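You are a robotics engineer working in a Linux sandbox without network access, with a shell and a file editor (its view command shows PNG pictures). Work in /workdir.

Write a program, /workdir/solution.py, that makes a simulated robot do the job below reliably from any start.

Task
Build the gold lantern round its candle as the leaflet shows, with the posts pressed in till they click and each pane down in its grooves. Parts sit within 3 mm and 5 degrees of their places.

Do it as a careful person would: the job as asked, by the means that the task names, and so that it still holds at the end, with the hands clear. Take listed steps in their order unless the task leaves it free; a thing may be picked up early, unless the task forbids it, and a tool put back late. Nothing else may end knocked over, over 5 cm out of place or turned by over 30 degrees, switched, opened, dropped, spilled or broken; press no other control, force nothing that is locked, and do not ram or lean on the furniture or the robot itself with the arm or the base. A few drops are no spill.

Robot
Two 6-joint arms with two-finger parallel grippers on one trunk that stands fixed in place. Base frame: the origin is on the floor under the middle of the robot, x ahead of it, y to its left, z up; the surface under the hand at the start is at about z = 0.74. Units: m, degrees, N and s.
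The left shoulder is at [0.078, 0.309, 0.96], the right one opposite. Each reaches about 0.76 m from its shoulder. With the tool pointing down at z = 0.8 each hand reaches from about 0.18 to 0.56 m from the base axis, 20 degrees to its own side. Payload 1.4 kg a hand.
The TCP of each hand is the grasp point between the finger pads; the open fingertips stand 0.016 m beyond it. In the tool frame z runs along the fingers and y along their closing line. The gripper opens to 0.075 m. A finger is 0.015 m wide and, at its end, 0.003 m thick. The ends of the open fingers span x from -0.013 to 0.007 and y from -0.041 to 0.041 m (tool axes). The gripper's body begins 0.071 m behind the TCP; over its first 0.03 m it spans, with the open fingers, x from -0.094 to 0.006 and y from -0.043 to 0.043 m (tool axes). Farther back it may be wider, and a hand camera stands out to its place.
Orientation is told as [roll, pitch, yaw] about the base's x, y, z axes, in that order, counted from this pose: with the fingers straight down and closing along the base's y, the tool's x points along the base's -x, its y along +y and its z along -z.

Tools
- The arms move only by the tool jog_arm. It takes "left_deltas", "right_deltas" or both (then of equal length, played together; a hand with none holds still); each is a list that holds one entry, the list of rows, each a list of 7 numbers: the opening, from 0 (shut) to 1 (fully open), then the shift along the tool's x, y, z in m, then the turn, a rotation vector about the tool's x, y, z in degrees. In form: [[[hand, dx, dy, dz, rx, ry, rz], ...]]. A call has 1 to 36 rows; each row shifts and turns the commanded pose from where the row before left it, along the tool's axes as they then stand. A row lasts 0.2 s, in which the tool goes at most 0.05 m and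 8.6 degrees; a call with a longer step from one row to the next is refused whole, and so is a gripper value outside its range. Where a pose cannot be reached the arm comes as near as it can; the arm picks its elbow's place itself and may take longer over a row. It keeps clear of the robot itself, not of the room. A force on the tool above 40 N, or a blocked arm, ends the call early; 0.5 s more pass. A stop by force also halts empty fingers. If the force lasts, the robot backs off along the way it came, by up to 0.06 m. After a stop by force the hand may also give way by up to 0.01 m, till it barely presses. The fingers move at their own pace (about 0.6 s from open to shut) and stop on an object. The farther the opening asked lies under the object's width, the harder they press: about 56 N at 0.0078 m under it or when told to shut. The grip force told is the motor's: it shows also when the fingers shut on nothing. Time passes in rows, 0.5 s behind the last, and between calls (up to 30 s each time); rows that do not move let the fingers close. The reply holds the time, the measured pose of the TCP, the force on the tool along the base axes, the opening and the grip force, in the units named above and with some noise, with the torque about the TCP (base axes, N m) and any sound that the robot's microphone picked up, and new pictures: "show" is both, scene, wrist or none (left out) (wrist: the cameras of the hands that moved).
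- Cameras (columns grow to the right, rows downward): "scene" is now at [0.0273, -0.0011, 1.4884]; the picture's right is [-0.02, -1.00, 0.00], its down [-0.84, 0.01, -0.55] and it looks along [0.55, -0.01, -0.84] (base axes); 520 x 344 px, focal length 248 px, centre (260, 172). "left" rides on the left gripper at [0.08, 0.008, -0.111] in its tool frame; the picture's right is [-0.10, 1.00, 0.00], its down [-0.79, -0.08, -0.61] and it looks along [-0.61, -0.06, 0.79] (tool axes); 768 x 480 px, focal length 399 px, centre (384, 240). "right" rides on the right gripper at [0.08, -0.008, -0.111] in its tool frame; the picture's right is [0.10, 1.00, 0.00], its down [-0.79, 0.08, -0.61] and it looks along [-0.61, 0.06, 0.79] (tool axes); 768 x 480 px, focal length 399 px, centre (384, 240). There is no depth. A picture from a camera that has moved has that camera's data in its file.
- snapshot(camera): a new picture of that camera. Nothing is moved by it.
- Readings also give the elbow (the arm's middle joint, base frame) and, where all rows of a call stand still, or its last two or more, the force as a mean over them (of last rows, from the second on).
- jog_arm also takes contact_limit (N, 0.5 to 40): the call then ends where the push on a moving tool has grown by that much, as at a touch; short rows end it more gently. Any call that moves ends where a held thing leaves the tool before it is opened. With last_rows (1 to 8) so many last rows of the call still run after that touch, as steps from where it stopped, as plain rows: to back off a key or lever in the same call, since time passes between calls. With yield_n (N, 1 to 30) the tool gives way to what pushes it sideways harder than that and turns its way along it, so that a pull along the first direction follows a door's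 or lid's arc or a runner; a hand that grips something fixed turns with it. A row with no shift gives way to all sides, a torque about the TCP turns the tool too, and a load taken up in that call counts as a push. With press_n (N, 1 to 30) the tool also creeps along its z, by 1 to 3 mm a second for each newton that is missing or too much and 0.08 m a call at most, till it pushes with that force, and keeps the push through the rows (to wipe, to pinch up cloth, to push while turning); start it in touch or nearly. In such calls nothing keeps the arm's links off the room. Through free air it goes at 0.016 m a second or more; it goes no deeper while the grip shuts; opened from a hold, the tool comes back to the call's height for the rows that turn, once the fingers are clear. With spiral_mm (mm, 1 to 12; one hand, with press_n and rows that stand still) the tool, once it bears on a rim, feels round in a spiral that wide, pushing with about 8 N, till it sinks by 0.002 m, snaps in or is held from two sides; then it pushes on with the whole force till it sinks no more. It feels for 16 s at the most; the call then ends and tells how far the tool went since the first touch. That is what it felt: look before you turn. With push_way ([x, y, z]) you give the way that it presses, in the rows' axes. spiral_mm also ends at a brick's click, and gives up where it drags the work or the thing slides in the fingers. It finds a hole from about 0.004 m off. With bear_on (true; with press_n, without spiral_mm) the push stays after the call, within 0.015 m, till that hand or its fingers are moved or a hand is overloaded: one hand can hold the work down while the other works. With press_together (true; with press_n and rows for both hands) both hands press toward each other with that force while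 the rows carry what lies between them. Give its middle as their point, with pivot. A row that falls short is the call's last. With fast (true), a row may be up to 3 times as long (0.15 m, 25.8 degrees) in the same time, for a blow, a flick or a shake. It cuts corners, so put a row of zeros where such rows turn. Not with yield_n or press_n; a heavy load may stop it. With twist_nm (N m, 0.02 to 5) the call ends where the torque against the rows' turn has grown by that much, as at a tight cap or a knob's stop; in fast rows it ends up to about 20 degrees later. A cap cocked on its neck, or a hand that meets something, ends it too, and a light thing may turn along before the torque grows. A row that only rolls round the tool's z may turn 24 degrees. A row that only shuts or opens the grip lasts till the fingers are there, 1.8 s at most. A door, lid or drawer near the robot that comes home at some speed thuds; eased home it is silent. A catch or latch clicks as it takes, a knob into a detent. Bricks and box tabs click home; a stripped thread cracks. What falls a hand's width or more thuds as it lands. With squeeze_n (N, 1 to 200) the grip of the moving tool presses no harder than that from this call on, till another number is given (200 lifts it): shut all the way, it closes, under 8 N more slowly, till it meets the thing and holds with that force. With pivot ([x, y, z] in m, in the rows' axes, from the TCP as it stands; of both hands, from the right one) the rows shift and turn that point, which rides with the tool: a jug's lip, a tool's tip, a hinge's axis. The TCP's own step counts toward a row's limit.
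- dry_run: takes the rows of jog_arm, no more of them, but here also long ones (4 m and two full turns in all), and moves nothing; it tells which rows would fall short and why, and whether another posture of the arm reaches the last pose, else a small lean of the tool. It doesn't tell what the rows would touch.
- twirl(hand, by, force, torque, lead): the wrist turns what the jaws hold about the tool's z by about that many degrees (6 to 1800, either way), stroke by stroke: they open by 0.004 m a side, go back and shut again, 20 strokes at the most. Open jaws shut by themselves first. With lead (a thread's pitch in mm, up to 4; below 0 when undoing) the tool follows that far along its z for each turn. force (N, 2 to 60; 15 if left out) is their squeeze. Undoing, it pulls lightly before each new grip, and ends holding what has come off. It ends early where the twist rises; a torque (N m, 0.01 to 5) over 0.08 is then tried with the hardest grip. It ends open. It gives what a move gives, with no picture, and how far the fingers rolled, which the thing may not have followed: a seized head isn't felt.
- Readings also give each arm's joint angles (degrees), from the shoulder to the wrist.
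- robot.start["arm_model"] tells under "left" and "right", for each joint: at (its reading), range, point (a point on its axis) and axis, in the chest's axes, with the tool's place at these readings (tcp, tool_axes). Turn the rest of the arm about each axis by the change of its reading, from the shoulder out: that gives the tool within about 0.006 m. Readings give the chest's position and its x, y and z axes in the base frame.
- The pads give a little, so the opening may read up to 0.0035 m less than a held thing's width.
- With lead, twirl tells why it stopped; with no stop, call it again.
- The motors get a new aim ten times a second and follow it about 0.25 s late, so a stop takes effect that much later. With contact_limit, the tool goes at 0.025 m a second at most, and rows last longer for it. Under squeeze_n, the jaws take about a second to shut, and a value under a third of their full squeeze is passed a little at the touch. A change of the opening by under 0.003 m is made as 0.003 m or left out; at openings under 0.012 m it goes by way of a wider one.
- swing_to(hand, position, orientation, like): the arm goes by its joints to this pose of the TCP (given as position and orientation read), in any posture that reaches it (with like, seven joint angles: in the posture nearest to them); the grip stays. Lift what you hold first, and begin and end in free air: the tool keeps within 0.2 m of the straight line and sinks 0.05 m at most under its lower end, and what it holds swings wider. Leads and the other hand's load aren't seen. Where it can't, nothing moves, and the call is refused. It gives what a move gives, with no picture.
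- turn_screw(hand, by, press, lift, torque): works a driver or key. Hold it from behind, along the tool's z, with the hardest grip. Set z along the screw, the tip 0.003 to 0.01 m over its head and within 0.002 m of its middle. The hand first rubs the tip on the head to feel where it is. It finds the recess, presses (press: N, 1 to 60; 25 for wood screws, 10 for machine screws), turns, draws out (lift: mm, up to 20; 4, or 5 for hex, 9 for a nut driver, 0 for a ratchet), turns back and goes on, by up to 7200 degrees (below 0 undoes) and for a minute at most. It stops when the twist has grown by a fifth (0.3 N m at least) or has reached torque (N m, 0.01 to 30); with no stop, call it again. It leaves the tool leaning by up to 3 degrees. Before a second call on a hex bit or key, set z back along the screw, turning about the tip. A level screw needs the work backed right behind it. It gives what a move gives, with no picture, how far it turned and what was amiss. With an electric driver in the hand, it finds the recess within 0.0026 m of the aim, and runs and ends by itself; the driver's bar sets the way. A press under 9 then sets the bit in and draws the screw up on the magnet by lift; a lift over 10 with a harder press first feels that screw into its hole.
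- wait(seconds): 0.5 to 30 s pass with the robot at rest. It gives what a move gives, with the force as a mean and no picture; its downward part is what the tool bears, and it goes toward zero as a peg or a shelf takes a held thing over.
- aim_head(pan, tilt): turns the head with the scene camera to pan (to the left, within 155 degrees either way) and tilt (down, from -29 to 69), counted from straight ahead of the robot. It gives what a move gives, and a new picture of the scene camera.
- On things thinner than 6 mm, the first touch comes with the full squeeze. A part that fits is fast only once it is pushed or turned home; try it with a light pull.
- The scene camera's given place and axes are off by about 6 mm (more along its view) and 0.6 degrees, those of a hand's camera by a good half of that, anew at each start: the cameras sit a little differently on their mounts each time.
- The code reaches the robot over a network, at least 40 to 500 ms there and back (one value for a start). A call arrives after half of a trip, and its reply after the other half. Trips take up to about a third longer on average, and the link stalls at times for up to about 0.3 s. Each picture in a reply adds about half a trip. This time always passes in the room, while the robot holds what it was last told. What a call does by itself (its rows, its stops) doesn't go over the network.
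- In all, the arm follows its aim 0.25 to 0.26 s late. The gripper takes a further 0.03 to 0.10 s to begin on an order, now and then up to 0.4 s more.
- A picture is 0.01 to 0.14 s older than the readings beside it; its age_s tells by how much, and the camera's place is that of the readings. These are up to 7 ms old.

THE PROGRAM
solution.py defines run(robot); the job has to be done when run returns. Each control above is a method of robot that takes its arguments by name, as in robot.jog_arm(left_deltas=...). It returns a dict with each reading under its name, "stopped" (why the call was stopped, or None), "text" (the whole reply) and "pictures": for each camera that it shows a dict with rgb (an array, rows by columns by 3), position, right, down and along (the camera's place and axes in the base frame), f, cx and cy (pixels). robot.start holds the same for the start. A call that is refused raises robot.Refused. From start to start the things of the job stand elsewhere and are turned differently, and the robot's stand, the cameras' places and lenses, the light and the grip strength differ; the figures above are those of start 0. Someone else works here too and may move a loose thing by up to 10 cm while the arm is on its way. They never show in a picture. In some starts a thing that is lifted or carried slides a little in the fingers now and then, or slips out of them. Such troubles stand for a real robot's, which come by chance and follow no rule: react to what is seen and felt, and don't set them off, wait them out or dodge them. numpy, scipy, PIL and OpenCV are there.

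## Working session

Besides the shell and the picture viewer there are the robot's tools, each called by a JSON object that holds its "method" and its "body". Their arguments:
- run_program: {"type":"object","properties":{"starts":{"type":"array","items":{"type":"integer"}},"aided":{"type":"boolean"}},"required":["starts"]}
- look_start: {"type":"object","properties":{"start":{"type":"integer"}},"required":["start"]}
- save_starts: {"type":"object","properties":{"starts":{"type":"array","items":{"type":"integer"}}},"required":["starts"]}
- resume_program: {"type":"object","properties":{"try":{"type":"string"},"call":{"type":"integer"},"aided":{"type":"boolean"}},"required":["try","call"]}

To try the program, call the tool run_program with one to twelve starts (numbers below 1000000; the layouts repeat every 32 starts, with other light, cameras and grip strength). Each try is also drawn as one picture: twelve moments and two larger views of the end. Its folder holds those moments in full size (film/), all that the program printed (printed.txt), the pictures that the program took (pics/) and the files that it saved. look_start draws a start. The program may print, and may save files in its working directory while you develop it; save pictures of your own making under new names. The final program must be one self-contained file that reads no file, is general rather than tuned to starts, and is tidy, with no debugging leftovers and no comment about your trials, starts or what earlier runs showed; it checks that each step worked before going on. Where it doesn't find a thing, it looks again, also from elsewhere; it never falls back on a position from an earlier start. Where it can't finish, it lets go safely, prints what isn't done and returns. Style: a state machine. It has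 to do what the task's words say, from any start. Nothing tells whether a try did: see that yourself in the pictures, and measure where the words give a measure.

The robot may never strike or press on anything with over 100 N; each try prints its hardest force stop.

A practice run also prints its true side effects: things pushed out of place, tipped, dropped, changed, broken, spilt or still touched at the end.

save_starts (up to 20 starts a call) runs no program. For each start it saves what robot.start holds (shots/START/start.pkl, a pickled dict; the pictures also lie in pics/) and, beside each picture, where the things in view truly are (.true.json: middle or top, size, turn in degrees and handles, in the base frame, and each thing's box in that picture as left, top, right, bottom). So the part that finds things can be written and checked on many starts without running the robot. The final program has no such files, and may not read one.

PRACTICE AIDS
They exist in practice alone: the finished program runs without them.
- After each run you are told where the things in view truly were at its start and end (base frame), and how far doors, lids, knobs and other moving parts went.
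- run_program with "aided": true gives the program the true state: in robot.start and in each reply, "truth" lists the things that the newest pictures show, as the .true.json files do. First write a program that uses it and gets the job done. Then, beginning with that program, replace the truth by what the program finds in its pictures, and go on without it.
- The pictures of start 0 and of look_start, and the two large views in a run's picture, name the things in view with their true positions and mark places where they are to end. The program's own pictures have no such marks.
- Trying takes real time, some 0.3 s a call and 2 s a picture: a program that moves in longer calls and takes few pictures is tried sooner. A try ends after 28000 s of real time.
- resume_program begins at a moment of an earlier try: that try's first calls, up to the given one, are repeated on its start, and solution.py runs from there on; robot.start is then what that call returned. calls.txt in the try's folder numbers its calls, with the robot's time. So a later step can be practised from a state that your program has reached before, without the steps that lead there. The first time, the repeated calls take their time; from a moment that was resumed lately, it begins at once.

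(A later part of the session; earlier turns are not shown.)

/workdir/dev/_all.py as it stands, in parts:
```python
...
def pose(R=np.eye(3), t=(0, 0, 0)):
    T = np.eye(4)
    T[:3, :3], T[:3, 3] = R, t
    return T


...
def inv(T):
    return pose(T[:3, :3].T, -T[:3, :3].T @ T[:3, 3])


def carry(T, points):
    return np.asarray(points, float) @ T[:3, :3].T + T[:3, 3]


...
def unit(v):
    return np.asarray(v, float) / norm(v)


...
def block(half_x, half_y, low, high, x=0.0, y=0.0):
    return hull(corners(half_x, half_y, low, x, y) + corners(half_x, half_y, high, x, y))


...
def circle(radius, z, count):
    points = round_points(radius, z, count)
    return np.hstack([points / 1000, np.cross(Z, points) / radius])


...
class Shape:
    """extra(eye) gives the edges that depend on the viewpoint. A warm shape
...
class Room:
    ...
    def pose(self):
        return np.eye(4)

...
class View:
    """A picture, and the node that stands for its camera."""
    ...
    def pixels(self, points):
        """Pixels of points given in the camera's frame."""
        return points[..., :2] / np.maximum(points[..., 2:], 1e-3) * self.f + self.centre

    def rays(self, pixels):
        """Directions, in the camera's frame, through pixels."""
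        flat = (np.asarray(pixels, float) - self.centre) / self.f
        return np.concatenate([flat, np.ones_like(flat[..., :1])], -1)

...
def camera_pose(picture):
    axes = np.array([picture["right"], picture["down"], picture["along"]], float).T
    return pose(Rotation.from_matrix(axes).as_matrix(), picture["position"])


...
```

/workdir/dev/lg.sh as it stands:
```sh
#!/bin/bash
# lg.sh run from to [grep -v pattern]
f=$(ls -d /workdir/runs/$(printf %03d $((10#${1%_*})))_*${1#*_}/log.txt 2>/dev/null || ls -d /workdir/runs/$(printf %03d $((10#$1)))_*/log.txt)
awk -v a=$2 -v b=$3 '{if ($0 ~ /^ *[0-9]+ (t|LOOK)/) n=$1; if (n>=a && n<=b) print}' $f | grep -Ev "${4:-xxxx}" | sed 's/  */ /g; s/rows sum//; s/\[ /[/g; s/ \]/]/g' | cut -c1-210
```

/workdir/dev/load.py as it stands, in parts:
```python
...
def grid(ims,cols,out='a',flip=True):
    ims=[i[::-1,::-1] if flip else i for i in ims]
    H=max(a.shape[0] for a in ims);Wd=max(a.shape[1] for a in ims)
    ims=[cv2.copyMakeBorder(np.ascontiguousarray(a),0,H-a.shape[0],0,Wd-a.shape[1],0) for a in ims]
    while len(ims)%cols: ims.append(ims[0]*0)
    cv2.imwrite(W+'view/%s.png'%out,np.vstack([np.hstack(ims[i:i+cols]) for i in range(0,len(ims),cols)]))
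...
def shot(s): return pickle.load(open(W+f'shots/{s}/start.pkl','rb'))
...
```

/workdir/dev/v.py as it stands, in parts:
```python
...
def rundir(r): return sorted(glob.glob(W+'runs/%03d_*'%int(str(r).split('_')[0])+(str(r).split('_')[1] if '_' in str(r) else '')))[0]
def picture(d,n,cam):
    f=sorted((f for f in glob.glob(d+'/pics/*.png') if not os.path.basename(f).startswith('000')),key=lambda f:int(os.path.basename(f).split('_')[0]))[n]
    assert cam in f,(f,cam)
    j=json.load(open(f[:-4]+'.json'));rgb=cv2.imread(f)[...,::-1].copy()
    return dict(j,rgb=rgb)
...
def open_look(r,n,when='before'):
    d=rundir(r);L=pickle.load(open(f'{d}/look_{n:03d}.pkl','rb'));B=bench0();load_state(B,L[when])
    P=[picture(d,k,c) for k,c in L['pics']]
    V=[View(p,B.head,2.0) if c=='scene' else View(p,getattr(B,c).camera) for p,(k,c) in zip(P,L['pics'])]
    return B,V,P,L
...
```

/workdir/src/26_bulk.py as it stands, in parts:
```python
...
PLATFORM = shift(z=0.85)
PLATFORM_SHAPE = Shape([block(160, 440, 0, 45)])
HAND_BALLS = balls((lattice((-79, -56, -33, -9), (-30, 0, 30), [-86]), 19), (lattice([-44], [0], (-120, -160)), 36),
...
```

{"method": "run_program", "body": {"starts": [6], "aided": true}}

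```text
start 6: the program ran to its end; ended at 623 s after 421 calls; force stops 0; side effects: none; picture: runs/017_start6/film.png
truly, at the start (base frame, m): lantern base middle [0.363, -0.038, 0.754], turned -152.0 degrees; lantern candle middle [0.444, -0.173, 0.78], turned 25.0 degrees; lantern roof middle [0.279, 0.23, 0.776], turned -21.0 degrees; trellis pane middle [0.381, -0.325, 0.804], turned -74.0 degrees; trellis pane middle [0.429, -0.312, 0.804], turned -74.0 degrees; trellis pane middle [0.477, -0.298, 0.804], turned -74.0 degrees; trellis pane middle [0.525, -0.285, 0.804], turned -74.0 degrees; lantern post middle [0.501, 0.422, 0.813], turned -98.0 degrees; lantern post middle [0.492, 0.363, 0.813], turned -98.0 degrees; lantern post middle [0.484, 0.303, 0.813], turned -98.0 degrees; lantern post middle [0.475, 0.244, 0.813], turned -98.0 degrees; slotted block middle [0.453, -0.305, 0.753], turned -74.0 degrees; post block middle [0.488, 0.333, 0.75], turned -98.0 degrees
truly, at the end (base frame, m): lantern base middle [0.335, -0.056, 0.754], turned -178.0 degrees; lantern roof middle [0.335, -0.056, 0.908], turned 2.0 degrees; trellis pane middle [0.287, -0.057, 0.818], turned 92.0 degrees; lantern post middle [0.289, -0.105, 0.814], turned -177.0 degrees; lantern post middle [0.385, -0.102, 0.814], turned 93.0 degrees; lantern post middle [0.285, -0.009, 0.814], turned -88.0 degrees; slotted block middle [0.453, -0.305, 0.753], turned -74.0 degrees; post block middle [0.487, 0.333, 0.75], turned -99.0 degrees; large crystal ball middle [0.46, -0.575, 0.757], turned -90.0 degrees; crystal drop middle [0.54, -0.605, 0.776], turned -90.0 degrees; small crystal ball middle [0.46, -0.66, 0.755], turned -90.0 degrees; cross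 arm middle [0.325, -0.725, 0.761], turned -90.0 degrees; crystal drop middle [0.54, -0.655, 0.776], turned -90.0 degrees
calls 421 pics 115 real s 662 cpu 46
```

View /workdir/runs/017_start6/film.png

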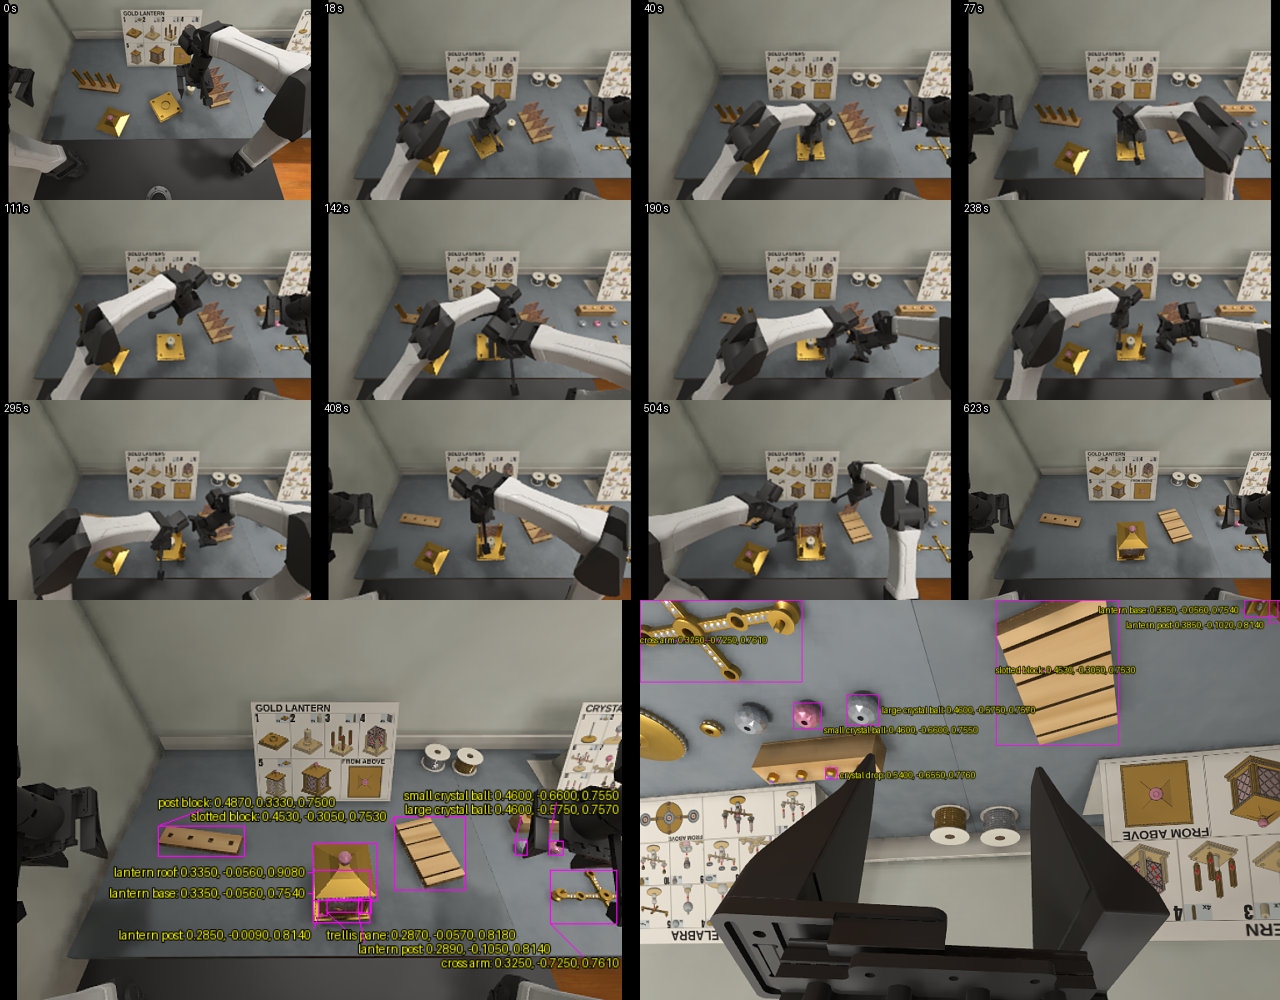

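```bash
cd /workdir; grep -E "LEFT|STATE|MISSING|heard|TROUB" runs/017_start6/log.txt | sed 's/  */ /g' | cut -c1-200
```

```text
 1 t STATE survey
 6 t STATE site_base
 LEFT base left [ 0.33 -1.82 0.76 -0.32 -0.15 -0.36] [ 1.29 -1.71 0. -0. 0. -0.51]
 34 t STATE set_candle
 LEFT candle right [ 0.26 0.48 0.24 0.36 -0.08 0.06] [-0.26 0.09 -0.21 -0.16 -0.49 0. ]
 59 t STATE set_post
 93 t138.5 l 3 rows sum [12. -4.6 12.9] at [384.7 -92.1 848.3] F [-0.6, 0.3, 21.0] op 0.0174 ['heard: snap'] 
 LEFT post2 left [ 0.27 0.91 0.03 0.1 -0. -0.4 ] [ 0.27 0.3 0.17 -0.11 0. -0.18]
 100 t STATE set_post
 131 t205.3 l 3 rows sum [ 8.3 6.4 11. ] at [ 283.4 -100.3 847.4] F [-0.3, 0.4, 21.5] op 0.0174 ['heard: snap'] 
 LEFT post3 left [ 1.12 0.1 0.66 0.11 -0.16 0.22] [ 0.12 -0.24 0.61 -0.08 -0.06 -0.1 ]
 137 t STATE set_post
 171 t258.5 l 3 rows sum [10. 5.6 9.5] at [372.6 -0.2 844.4] F [0.2, -0.6, 24.2] op 0.0174 ['heard: snap'] 
 LEFT post1 left [ 0.54 -1.78 0.86 -0.18 0.02 0.2 ] [ 0.03 -0.18 0.28 0.06 0.04 -0.21]
 177 t STATE set_post
 207 t306.0 l 3 rows sum [8. 6.2 7.3] at [277.7 -2.9 845.3] F [-1.1, -0.7, 23.9] op 0.0174 ['heard: snap'] 
 LEFT post0 left [ 0.63 -0.82 0.79 -0.03 0.01 0.11] [0.2 0.07 0.21 0.02 0.16 0.06]
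 213 t STATE set_pane
 LEFT pane1 right [-0.51 0.07 0.74 0.24 0.1 -0.25] [-0.29 0.03 -0.17 0.23 -0.21 -0.18]
 255 t STATE set_pane
 LEFT pane2 right [ 0.1 -0.42 -0.3 -0.01 0.04 -0.04] [ 0.13 -0.13 -0.39 0.4 0.01 0.07]
 299 t STATE set_pane
 LEFT pane3 right [-0.75 0.11 0.08 -0.17 0.4 -0. ] [-0.11 -0.06 -0.61 0.23 -0.21 -0.2 ]
 340 t STATE set_pane
 LEFT pane0 right [-0.7 -0.34 0.49 0.07 0.09 0.08] [-0.1 -0.02 0.19 0.34 -0.21 -0.15]
 383 t STATE set_roof
 LEFT roof left [-1.12 -0.78 4.48 0.88 -3.71 0.01] [ 0.46 0.24 0.02 -0.52 0.42 -0.16]
 419 t STATE inspect
```

```bash
cd /workdir; dev/lg.sh 17 392 419; dev/lg.sh 17 228 250 "^ [0-9]+ t"
```

```text
 392 t577.1 l 1  [-2.1 2.4 0.] at [277.8 238.2 824.8] F [1.9, -0.9, -1.2] op 0.0279 
 miss [-1.07 2.02 0.38] [0.27 0.19 0.12] strain 4.7
 settle 2 calls, left [1.63 -0.59 -0.95 0.1 0.29 -0.16]
 393 LOOK l base:46/0.80 roof:190/0.94 postB:21/1.00 post0:37/0.70 pane2:40/0.72 0.1s
 394 t583.4 r 24  [178. -238.9 -180.6] at [282.8 -405.3 1027.5] F [1.3, -1.0, 0.5] op 0.026 
 395 t588.7 l 18  [-305.6 -29.5 -41.8] at [332.5 -46.3 954.7] F [3.6, -2.1, -0.1] op 0.0279 
 396 LOOK l roof:188/0.91 paneB:38/1.00 post1:7/1.00 0.1s
 397 t593.8 r 18  [185.1 338.7 -58.9] at [157.2 -45.8 963.5] F [-0.2, -0.9, -1.5] op 0.075 
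 398 LOOK r roof:193/0.68 postB:46/1.00 paneB:46/1.00 post0:37/0.97 post1:4/0.75 post2:3/1.00 post3:37/0.78 pane0:67/0.75 pane1:11/0.82 pane2:3/1.00 0.1s
 399 t595.2 l 1  [2.1 -0.5 3.9] at [331.6 -47.1 949.4] F [-0.7, -0.6, -1.3] op 0.0279 
 miss [-2.96 4.12 -4.98] [1.14 0.8 0.17] strain 6.1
 401 LOOK l r roof:386/0.78 postB:46/1.00 paneB:86/1.00 post0:28/0.89 post1:10/1.00 post2:1/0.00 post3:24/0.71 pane0:66/0.82 0.2s
 402 t597.2 l 1  [-0.7 0.1 2.5] at [332.7 -48.3 944.5] F [0.2, -1.9, -0.9] op 0.0279 
 miss [-1.39 2.35 -4.97] [0.88 0.6 0.13] strain 8.4
 403 t598.1 l 1  [-1.5 -0.1 -2.] at [333.1 -48.1 946.7] F [1.4, -2.2, -0.6] op 0.0279 
 miss [-0.8 2.14 -2.54] [0.47 0.36 -0.08] strain 8.9
 404 t599.1 l 1  [-1.1 -0.2 -0.9] at [332.8 -48.6 946.4] F [1.2, -0.4, -2.3] op 0.0279 
 miss [-1.17 1.67 -2.73] [0.47 0.38 -0.18] strain 10.4
 405 t600.0 l 1  [-1.1 0. -1.] at [332.8 -49.3 948.3] F [0.6, 0.2, -2.3] op 0.0279 
 miss [-0.74 0.8 -0.64] [0.28 -0.06 -0.19] strain 9.9
 406 t601.0 l 1  [-0.5 0.3 -0.] at [332.8 -49.3 948.3] F [0.4, -0.8, -1.7] op 0.0279 
 miss [-0.79 0.84 -0.54] [0.29 -0.04 -0.19] strain 10.3
 407 t602.0 l 1  [-0.5 0.3 -0.] at [333. -49.7 949.] F [0.3, 0.1, -1.7] op 0.0279 
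 miss [-0.69 0.19 0.29] [0.02 0.03 0.15] strain 9.9
 settle 6 calls, left [0.21 0.68 0.29 0.03 -0.02 0.15]
 408 t603.0 l 1  [0.7 0.3 3.2] at [333.9 -50.7 947.] F [0.3, -0.5, -1.4] op 0.0279 
 miss [0.41 -1. 1.45] [-0.18 -0.18 0.18] strain 8.4
 409 t603.9 l 1  [1.4 0.2 3.6] at [334.3 -50.8 946.4] F [2.1, -1.8, 0.5] op 0.0279 
 miss [0.93 -1.34 4.01] [-0.43 -0.32 0.18] strain 5.4
 410 t604.9 l 1  [2. 0.1 4.8] at [334.9 -50.6 944.7] F [-1.7, 1.9, -0.7] op 0.0279 
 miss [1.67 -1.47 5.51] [-0.76 -0.51 -0.12] strain 3.2
 411 t605.9 l 1  [2.3 -0.2 5.5] at [335.6 -51.6 943.6] F [0.3, -0.5, 1.9] op 0.0279 
 miss [2.71 -2.46 7.53] [-0.78 -0.85 -0.03] strain 4.6
 412 t607.0 l 2  [3.2 -0.2 6.2] at [336.3 -53.4 942.] F [-1.1, -0.7, 4.7] op 0.0279 
 miss [3.77 -4.74 9.13] [-1.24 -1.22 -0.1] strain 9.7
 414 LOOK l r roof:384/0.77 postB:47/1.00 paneB:97/1.00 post0:21/0.90 post1:5/1.00 post3:14/0.79 pane0:40/0.90 0.4s
 415 t609.2 l 1  [-4. -0.2 -8.6] at [335. -54.2 942.6] F [2.3, -1.0, 1.9] op 0.0279 
 416 t610.8 l 2  [0. 0. 0.] at [335.2 -53.4 942.] F [0.6, 0.8, -1.0] op 0.0598 
 417 t612.4 l 4  [0.9 -1.2 -45.1] at [326. -40.5 981.1] F [-1.3, 1.7, -1.5] op 0.0598 
 miss [-1.27 0.72 -2.88] [0.62 0.43 0.14] strain 3.5
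 419 LOOK l r base:2/1.00 roof:422/0.75 postB:49/1.00 paneB:139/0.98 post0:10/1.00 post1:1/0.00 post3:10/0.90 pane0:22/0.86 0.2s
 LEFT roof left [-1.12 -0.78 4.48 0.88 -3.71 0.01] [0.46 0.24 0.02 -0.52 0.42 -0.16]
 419 t STATE inspect
 228 LOOK l base:13/1.00 postB:44/1.00 paneB:83/1.00 candle:49/0.98 post0:61/0.82 post1:104/0.70 post2:126/0.82 post3:72/0.92 pane0:172/0.78 pane1:274/0.65 pane2:148/0.87 pane3:127/0.82 0.1s
 miss [-1.79 -1.94 -4.16] [-0.73 0.54 -0.14] strain 4.1
 231 LOOK r l base:12/1.00 roof:215/0.89 postB:134/1.00 paneB:83/1.00 candle:49/0.98 post0:149/0.93 post1:155/0.79 post2:127/0.83 post3:72/0.93 pane0:171/0.78 pane1:348/0.71 pane2:148/0.89 pane3:128/0.80 0.3s
 miss [-0.29 -0.55 -1.12] [-0.16 0.07 -0.02] strain 3.3
 miss [-0.29 -0.56 -0.4] [-0.16 0.08 0.08] strain 3.2
 settle 1 calls, left [0.56 -0.32 -0.37 -0.09 -0.15 0.08]
 miss [0.01 -0.39 -0.29] [-0.16 0.09 0.08] strain 3.2
 miss [0.63 -0.22 -0.33] [-0.05 -0.07 0.08] strain 3.4
 miss [1. 0.2 0.44] [0.05 -0.07 -0.02] strain 2.8
 miss [1.02 1.16 -0.01] [0.15 -0.14 0.03] strain 3.1
 miss [0.42 0.52 2.14] [0.65 -0.09 0.03] strain 1.6
 240 LOOK r l base:12/1.00 roof:220/0.93 postB:124/1.00 paneB:85/1.00 candle:49/0.98 post0:162/0.91 post1:159/0.81 post2:125/0.80 post3:73/0.92 pane0:171/0.80 pane1:339/0.69 pane2:147/0.90 pane3:128/0.88 0.3s
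 miss [0.71 -0.41 1.01] [0.1 -0.39 0.09] strain 1.7
 miss [0.61 0.04 2.96] [0.21 -0.35 0.11] strain 2.1
 miss [0.56 -0.53 0.68] [0. -0.04 -0.05] strain 2.1
 miss [0. -0.46 -0.08] [0. -0.01 -0.03] strain 2.1
 miss [0.32 -0.36 0.26] [0. 0.1 -0.08] strain 2.6
 miss [0.19 0.24 0.27] [0. -0.14 -0.1] strain 2.2
 miss [0.13 0.01 -0.23] [-0.1 -0.04 -0.06] strain 2.1
 miss [0.38 -0.12 3.18] [-0.1 -0.12 -0.1] strain 4.4
 250 LOOK r l base:98/0.93 roof:164/0.80 postB:116/1.00 paneB:86/1.00 candle:115/0.99 post0:172/0.90 post1:90/0.98 post2:156/0.75 post3:155/0.92 pane0:171/0.79 pane1:169/0.76 pane2:145/0.89 pane3:128/0.86 0.3s
```

```bash
cd /workdir/dev; python v.py 17 401,414
```

```text
(no output)
```

View /workdir/view/a.png

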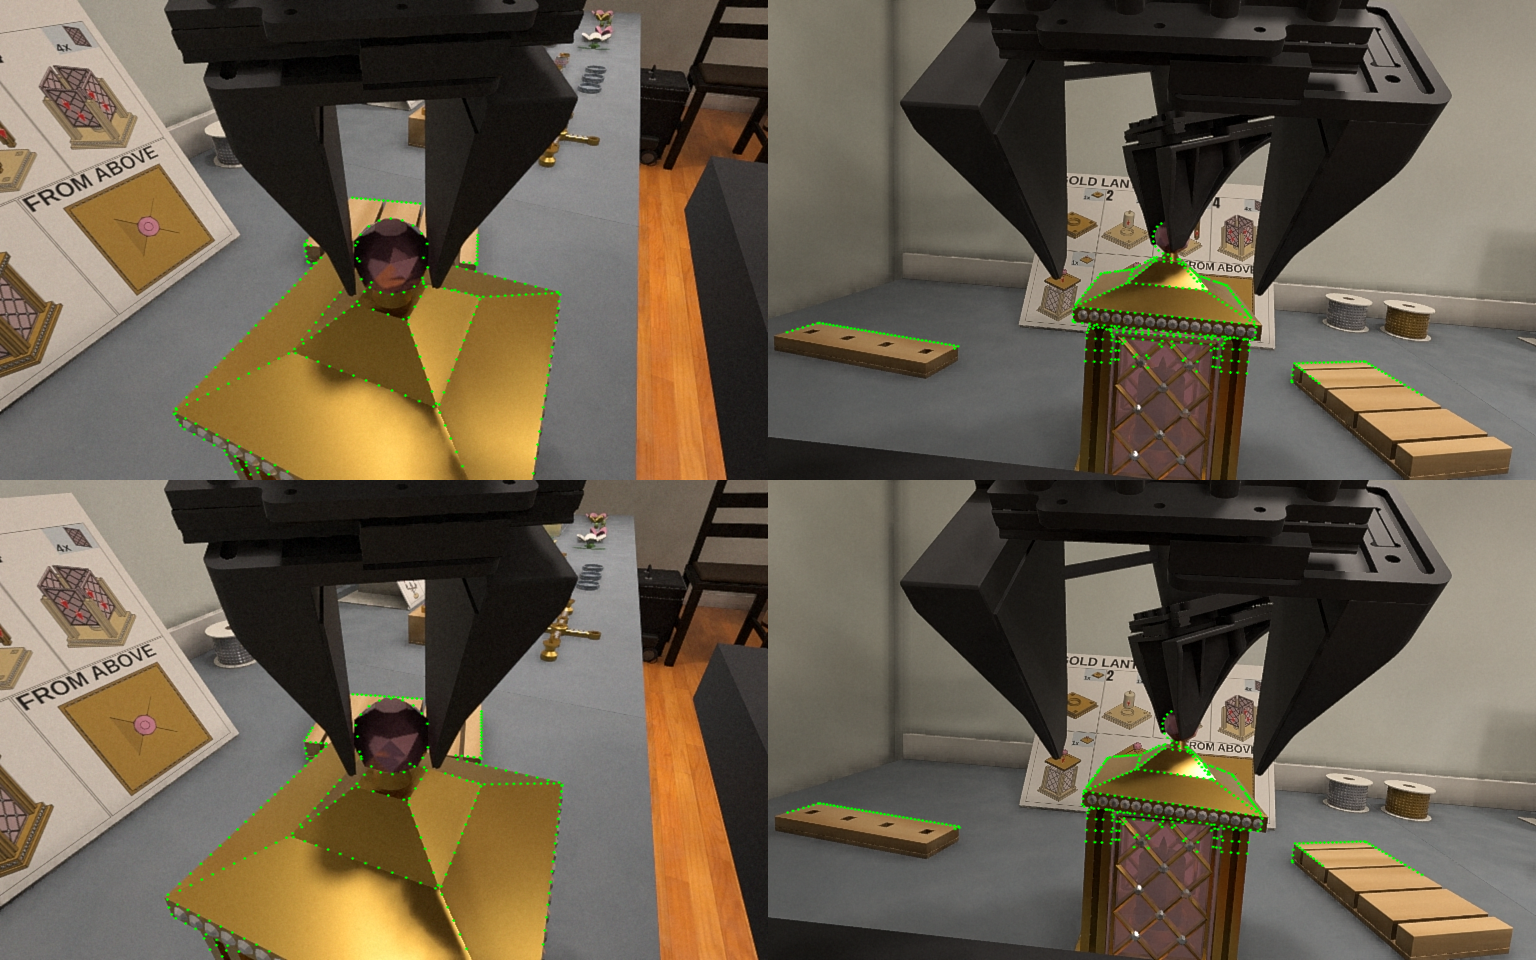

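```bash
cd /workdir/dev; python - <<'E'
from v import *
B,V,P,L=open_look(17,401,'after')
v=V[1];C=v.camera.pose();print(C[:3,3])
def line_plane(v,C,px):
    r=v.rays(np.array(px,float))@C[:3,:3].T;n=unit(np.cross(r[0],r[1]));return n,n@C[:3,3]
# flipped pixels -> original
n1,d1=line_plane(v,C,[(767-0,479-437),(767-420,479-479)])
v0=V[0];C0=v0.camera.pose();n0,d0=line_plane(v0,C0,[(767-685,479-208),(767-725,479-479)])
print(n1,d1,n0,d0)
p=picture(rundir(17),1,'scene');vs=View(p,B.head);B.head.local=camera_pose(p);Cs=B.head.pose()
g=p['rgb'].mean(2)
for c in (120,200,330,400): print(c,g[295:330,c].astype(int))
for y in (-.3,0,.3): print(np.linalg.solve([[n1[0],n1[2]],[n0[0],n0[2]]],[d1-n1[1]*y,d0-n0[1]*y]))
cv2.imwrite(W+'view/a.png',cv2.resize(p['rgb'][...,::-1],None,fx=2,fy=2))
E
```

```text
[-0.01 -0.05  0.98]
[-0.6  -0.01 -0.8 ] -0.7754424822091932 [ 0.9  -0.01 -0.43] -0.20446853588617514
120 [73 74 73 74 74 75 75 72 71 74 76 70 26 24 38 37 37 38 34 37 37 36 37 35 37 38 38 38 39 37 38 38 37 36 37]
200 [83 83 82 82 83 83 85 83 82 81 86 50 18 45 56 56 57 56 53 55 55 53 52 53 54 57 56 54 55 54 53 53 54 54 52]
330 [ 98  99 100  98 100  98  99  99  98  99 109  35  30  78  71  68  68  69  70  71  70  70  70  70  71  71  70  71  70  68  68  69  69  68  68]
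400 [84 87 88 89 93 94 92 92 93 96 95 52 44 50 52 50 52 52 50 50 50 51 52 52 52 51 50 50 51 48 48 50 49 48 48]
[0.18 0.84]
[0.18 0.84]
[0.18 0.84]
```

View /workdir/view/a.png

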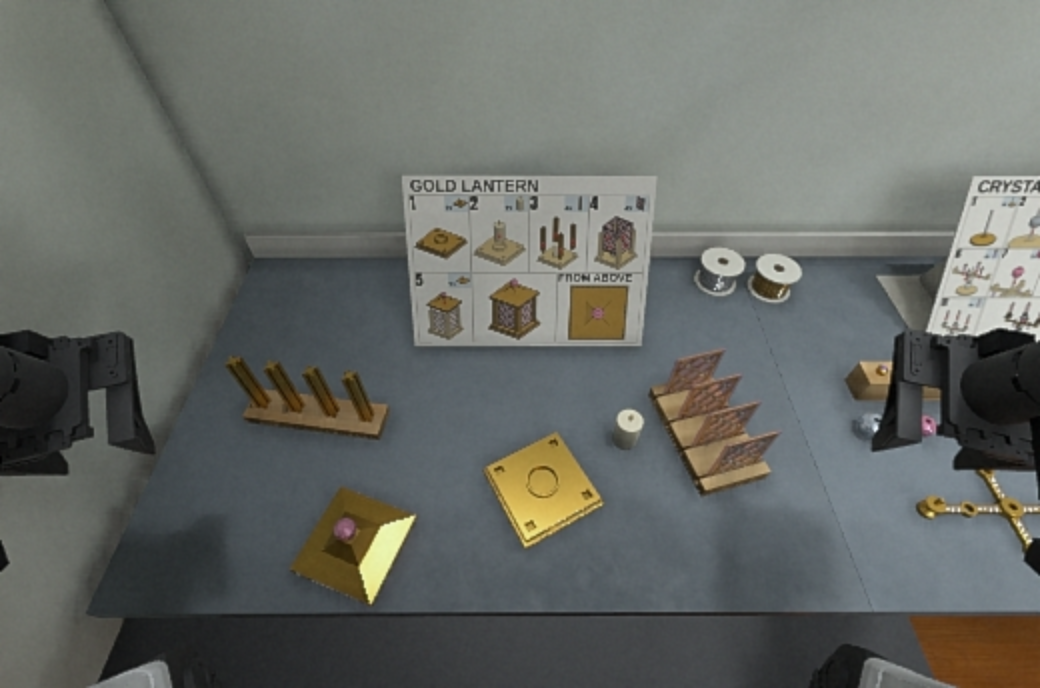

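```bash
cd /workdir/dev; python - <<'E'
from v import *
def draw(im,v,C):
    for (x,z),col in(((.16,.895),(0,0,255)),((.131,.871),(0,255,0)),((.16,.85),(255,128,0))):
        pts=np.array([(x,y,z) for y in np.arange(-.44,.45,.01)]);s=carry(inv(C),pts);u=v.pixels(s[s[:,2]>.02])
        for a in u: cv2.circle(im,(int(a[0]),int(a[1])),1,col,-1)
    return im
ims=[]
for s in(0,6,3):
    p=shot(s)['pictures']['scene'];v=View(p,None);ims.append(draw(p['rgb'][...,::-1].copy(),v,camera_pose(p)));print(camera_pose(p)[:3,3])
B,V,P,L=open_look(17,401,'after')
for v,p in zip(V,P): ims.append(cv2.resize(draw(p['rgb'][...,::-1].copy(),v,v.camera.pose())[::-1,::-1],(550,344)))
p=picture(rundir(17),1,'scene');ims.append(draw(p['rgb'][...,::-1].copy(),View(p,None),camera_pose(p)));print(camera_pose(p)[:3,3])
grid(ims,3,flip=False)
E
```

```text
[ 0.03 -0.    1.49]
[ 0.02 -0.    1.48]
[0.02 0.01 1.48]
[ 0.03 -0.    1.49]
```

View /workdir/view/a.png

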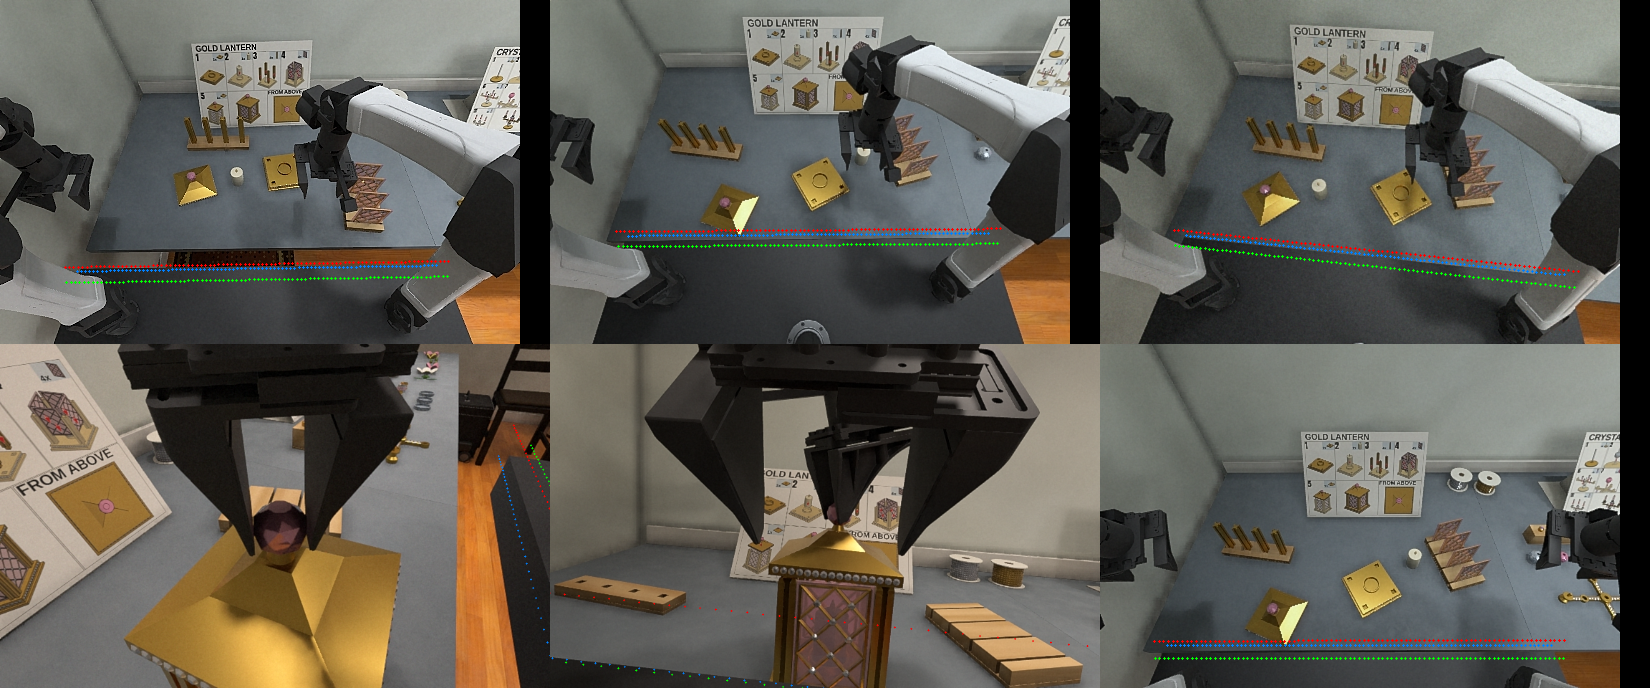

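```bash
cd /workdir; dev/lg.sh 17 10 30 LOOK | grep -E "miss" | cut -c1-100 | head -20; python - <<'E'
p='/workdir/src/26_bulk.py';s=open(p).read()
s=s.replace("PLATFORM_SHAPE = Shape([block(160, 440, 0, 45)])","PLATFORM_SHAPE = Shape([block(150, 440, -100, 12)])")
open(p,'w').write(s)
E
cat src/52_plan.py | sed -n 1,40p
```

```text
 miss [0.61 -1.52 1.79] [-0.39 -0.08 0.1] strain 3.0
 miss [-0.26 -0.59 0.45] [-0.13 -0.2 -0.09] strain 2.5
 miss [-0.45 0.25 -7.6] [0.05 0.14 0.02] strain 7.6
 miss [-0.84 0.62 -7.29] [0.14 0.19 0.03] strain 11.2
 miss [-2.39 2.44 -6.5] [0.62 0.54 0.11] strain 14.4
 miss [-1.77 2.53 -6.09] [0.58 0.41 0.1] strain 17.5
 miss [-2.25 4.83 -5.1] [1.03 0.64 0.17] strain 20.6
 miss [-3.81 4.58 -4.79] [1.08 0.77 -0.12] strain 23.9
 miss [-4.02 5.02 -4.87] [1.12 0.68 -0.11] strain 27.6
 miss [-0.95 2.94 -1.85] [0.82 -0.01 0.02] strain 27.1
 miss [0.82 1.59 -0.79] [0.13 -0.24 0.43] strain 26.8
 miss [-0.39 1.3 0.35] [0.3 0.11 -0.03] strain 26.4
 miss [0.11 1.58 -0.9] [0.38 0.13 0.27] strain 27.6
 miss [0.49 0.88 0.4] [-0. -0.15 0.02] strain 26.9
 miss [0.91 -0.11 4.63] [-0.02 -0.37 -0.01] strain 22.9
 miss [2.09 -1.84 3.55] [-0.6 -0.27 -0.29] strain 21.0
 miss [0.43 -1.8 3.76] [-0.31 -0.17 -0.36] strain 19.0
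# --------------------------------------------------------------------------
# Choosing grips, a place to watch from, and a site for the base
# --------------------------------------------------------------------------
PAD = shift(-0.002, 0, 0.007)
SOCKETS = [spin(90 * k) @ shift(0.048, 0.048, 0.02) for k in range(4)]
GROOVES = [spin(90 * k) @ shift(0, 0.048, 0.02) for k in range(4)]
CANDLE_PLACE, ROOF_PLACE = shift(z=0.02), shift(z=0.134)
POST_HEIGHT = 0.12
JOSTLED = doubt(0.5, 0, 0, 0.5)


class Handling:
    """How a kind of thing is held. holds are (cost, tool pose in the thing's frame);
    the thing looks the same after a turn by period. Lengths are in m."""

    def __init__(self, holds, period, width, opening, back, lift, rise):
        self.costs, self.holds = (np.array(column) for column in zip(*holds))
        self.turns = turns(2, np.arange(0, 360, period))
        self.width, self.opening, self.back, self.lift, self.rise = width, opening, back, lift, rise

    def tools(self, T):
        """Tool poses for each hold and each turn, with the thing at T."""
        return T @ self.turns @ self.holds[:, None]


def holds(point, yaws, tilts, best_tilt, at=PAD):
    return [(abs(tilt - best_tilt) / 60, tool_pose(point, yaw, tilt) @ inv(at)) for yaw in yaws for tilt in tilts]


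HANDLING = {
    "candle": Handling(holds((0, 0, 0.045), [0], range(0, 66, 8), 16), 15, 0.04, 0.075, 0.055, 0.02, 0.025),
    "post": Handling(holds((0, 0, 0.087), [0], range(8, 56, 6), 22), 90, 0.018, 0.042, 0.055, 0.026, 0.026),
    "pane": Handling(holds((0, 0, 0.105), [0], range(-30, 46, 5), 20), 180, 0.004, 0.026, 0.04, 0.028, 0.132),
    "roof": Handling(holds((0, 0, 0.058), range(0, 90, 15), range(0, 46, 9), 18), 90, 0.028, 0.06, 0.045, 0.02, 0.022),
    "base": Handling(holds((0, 0, 0.0225), range(0, 90, 15), range(0, 41, 8), 8, shift(0.004, 0, 0.016)), 90,
                     0.05, 0.075, 0.04, 0.008, 0.008),
}


def ease(arm, handling, T, obstacles, lift):
```

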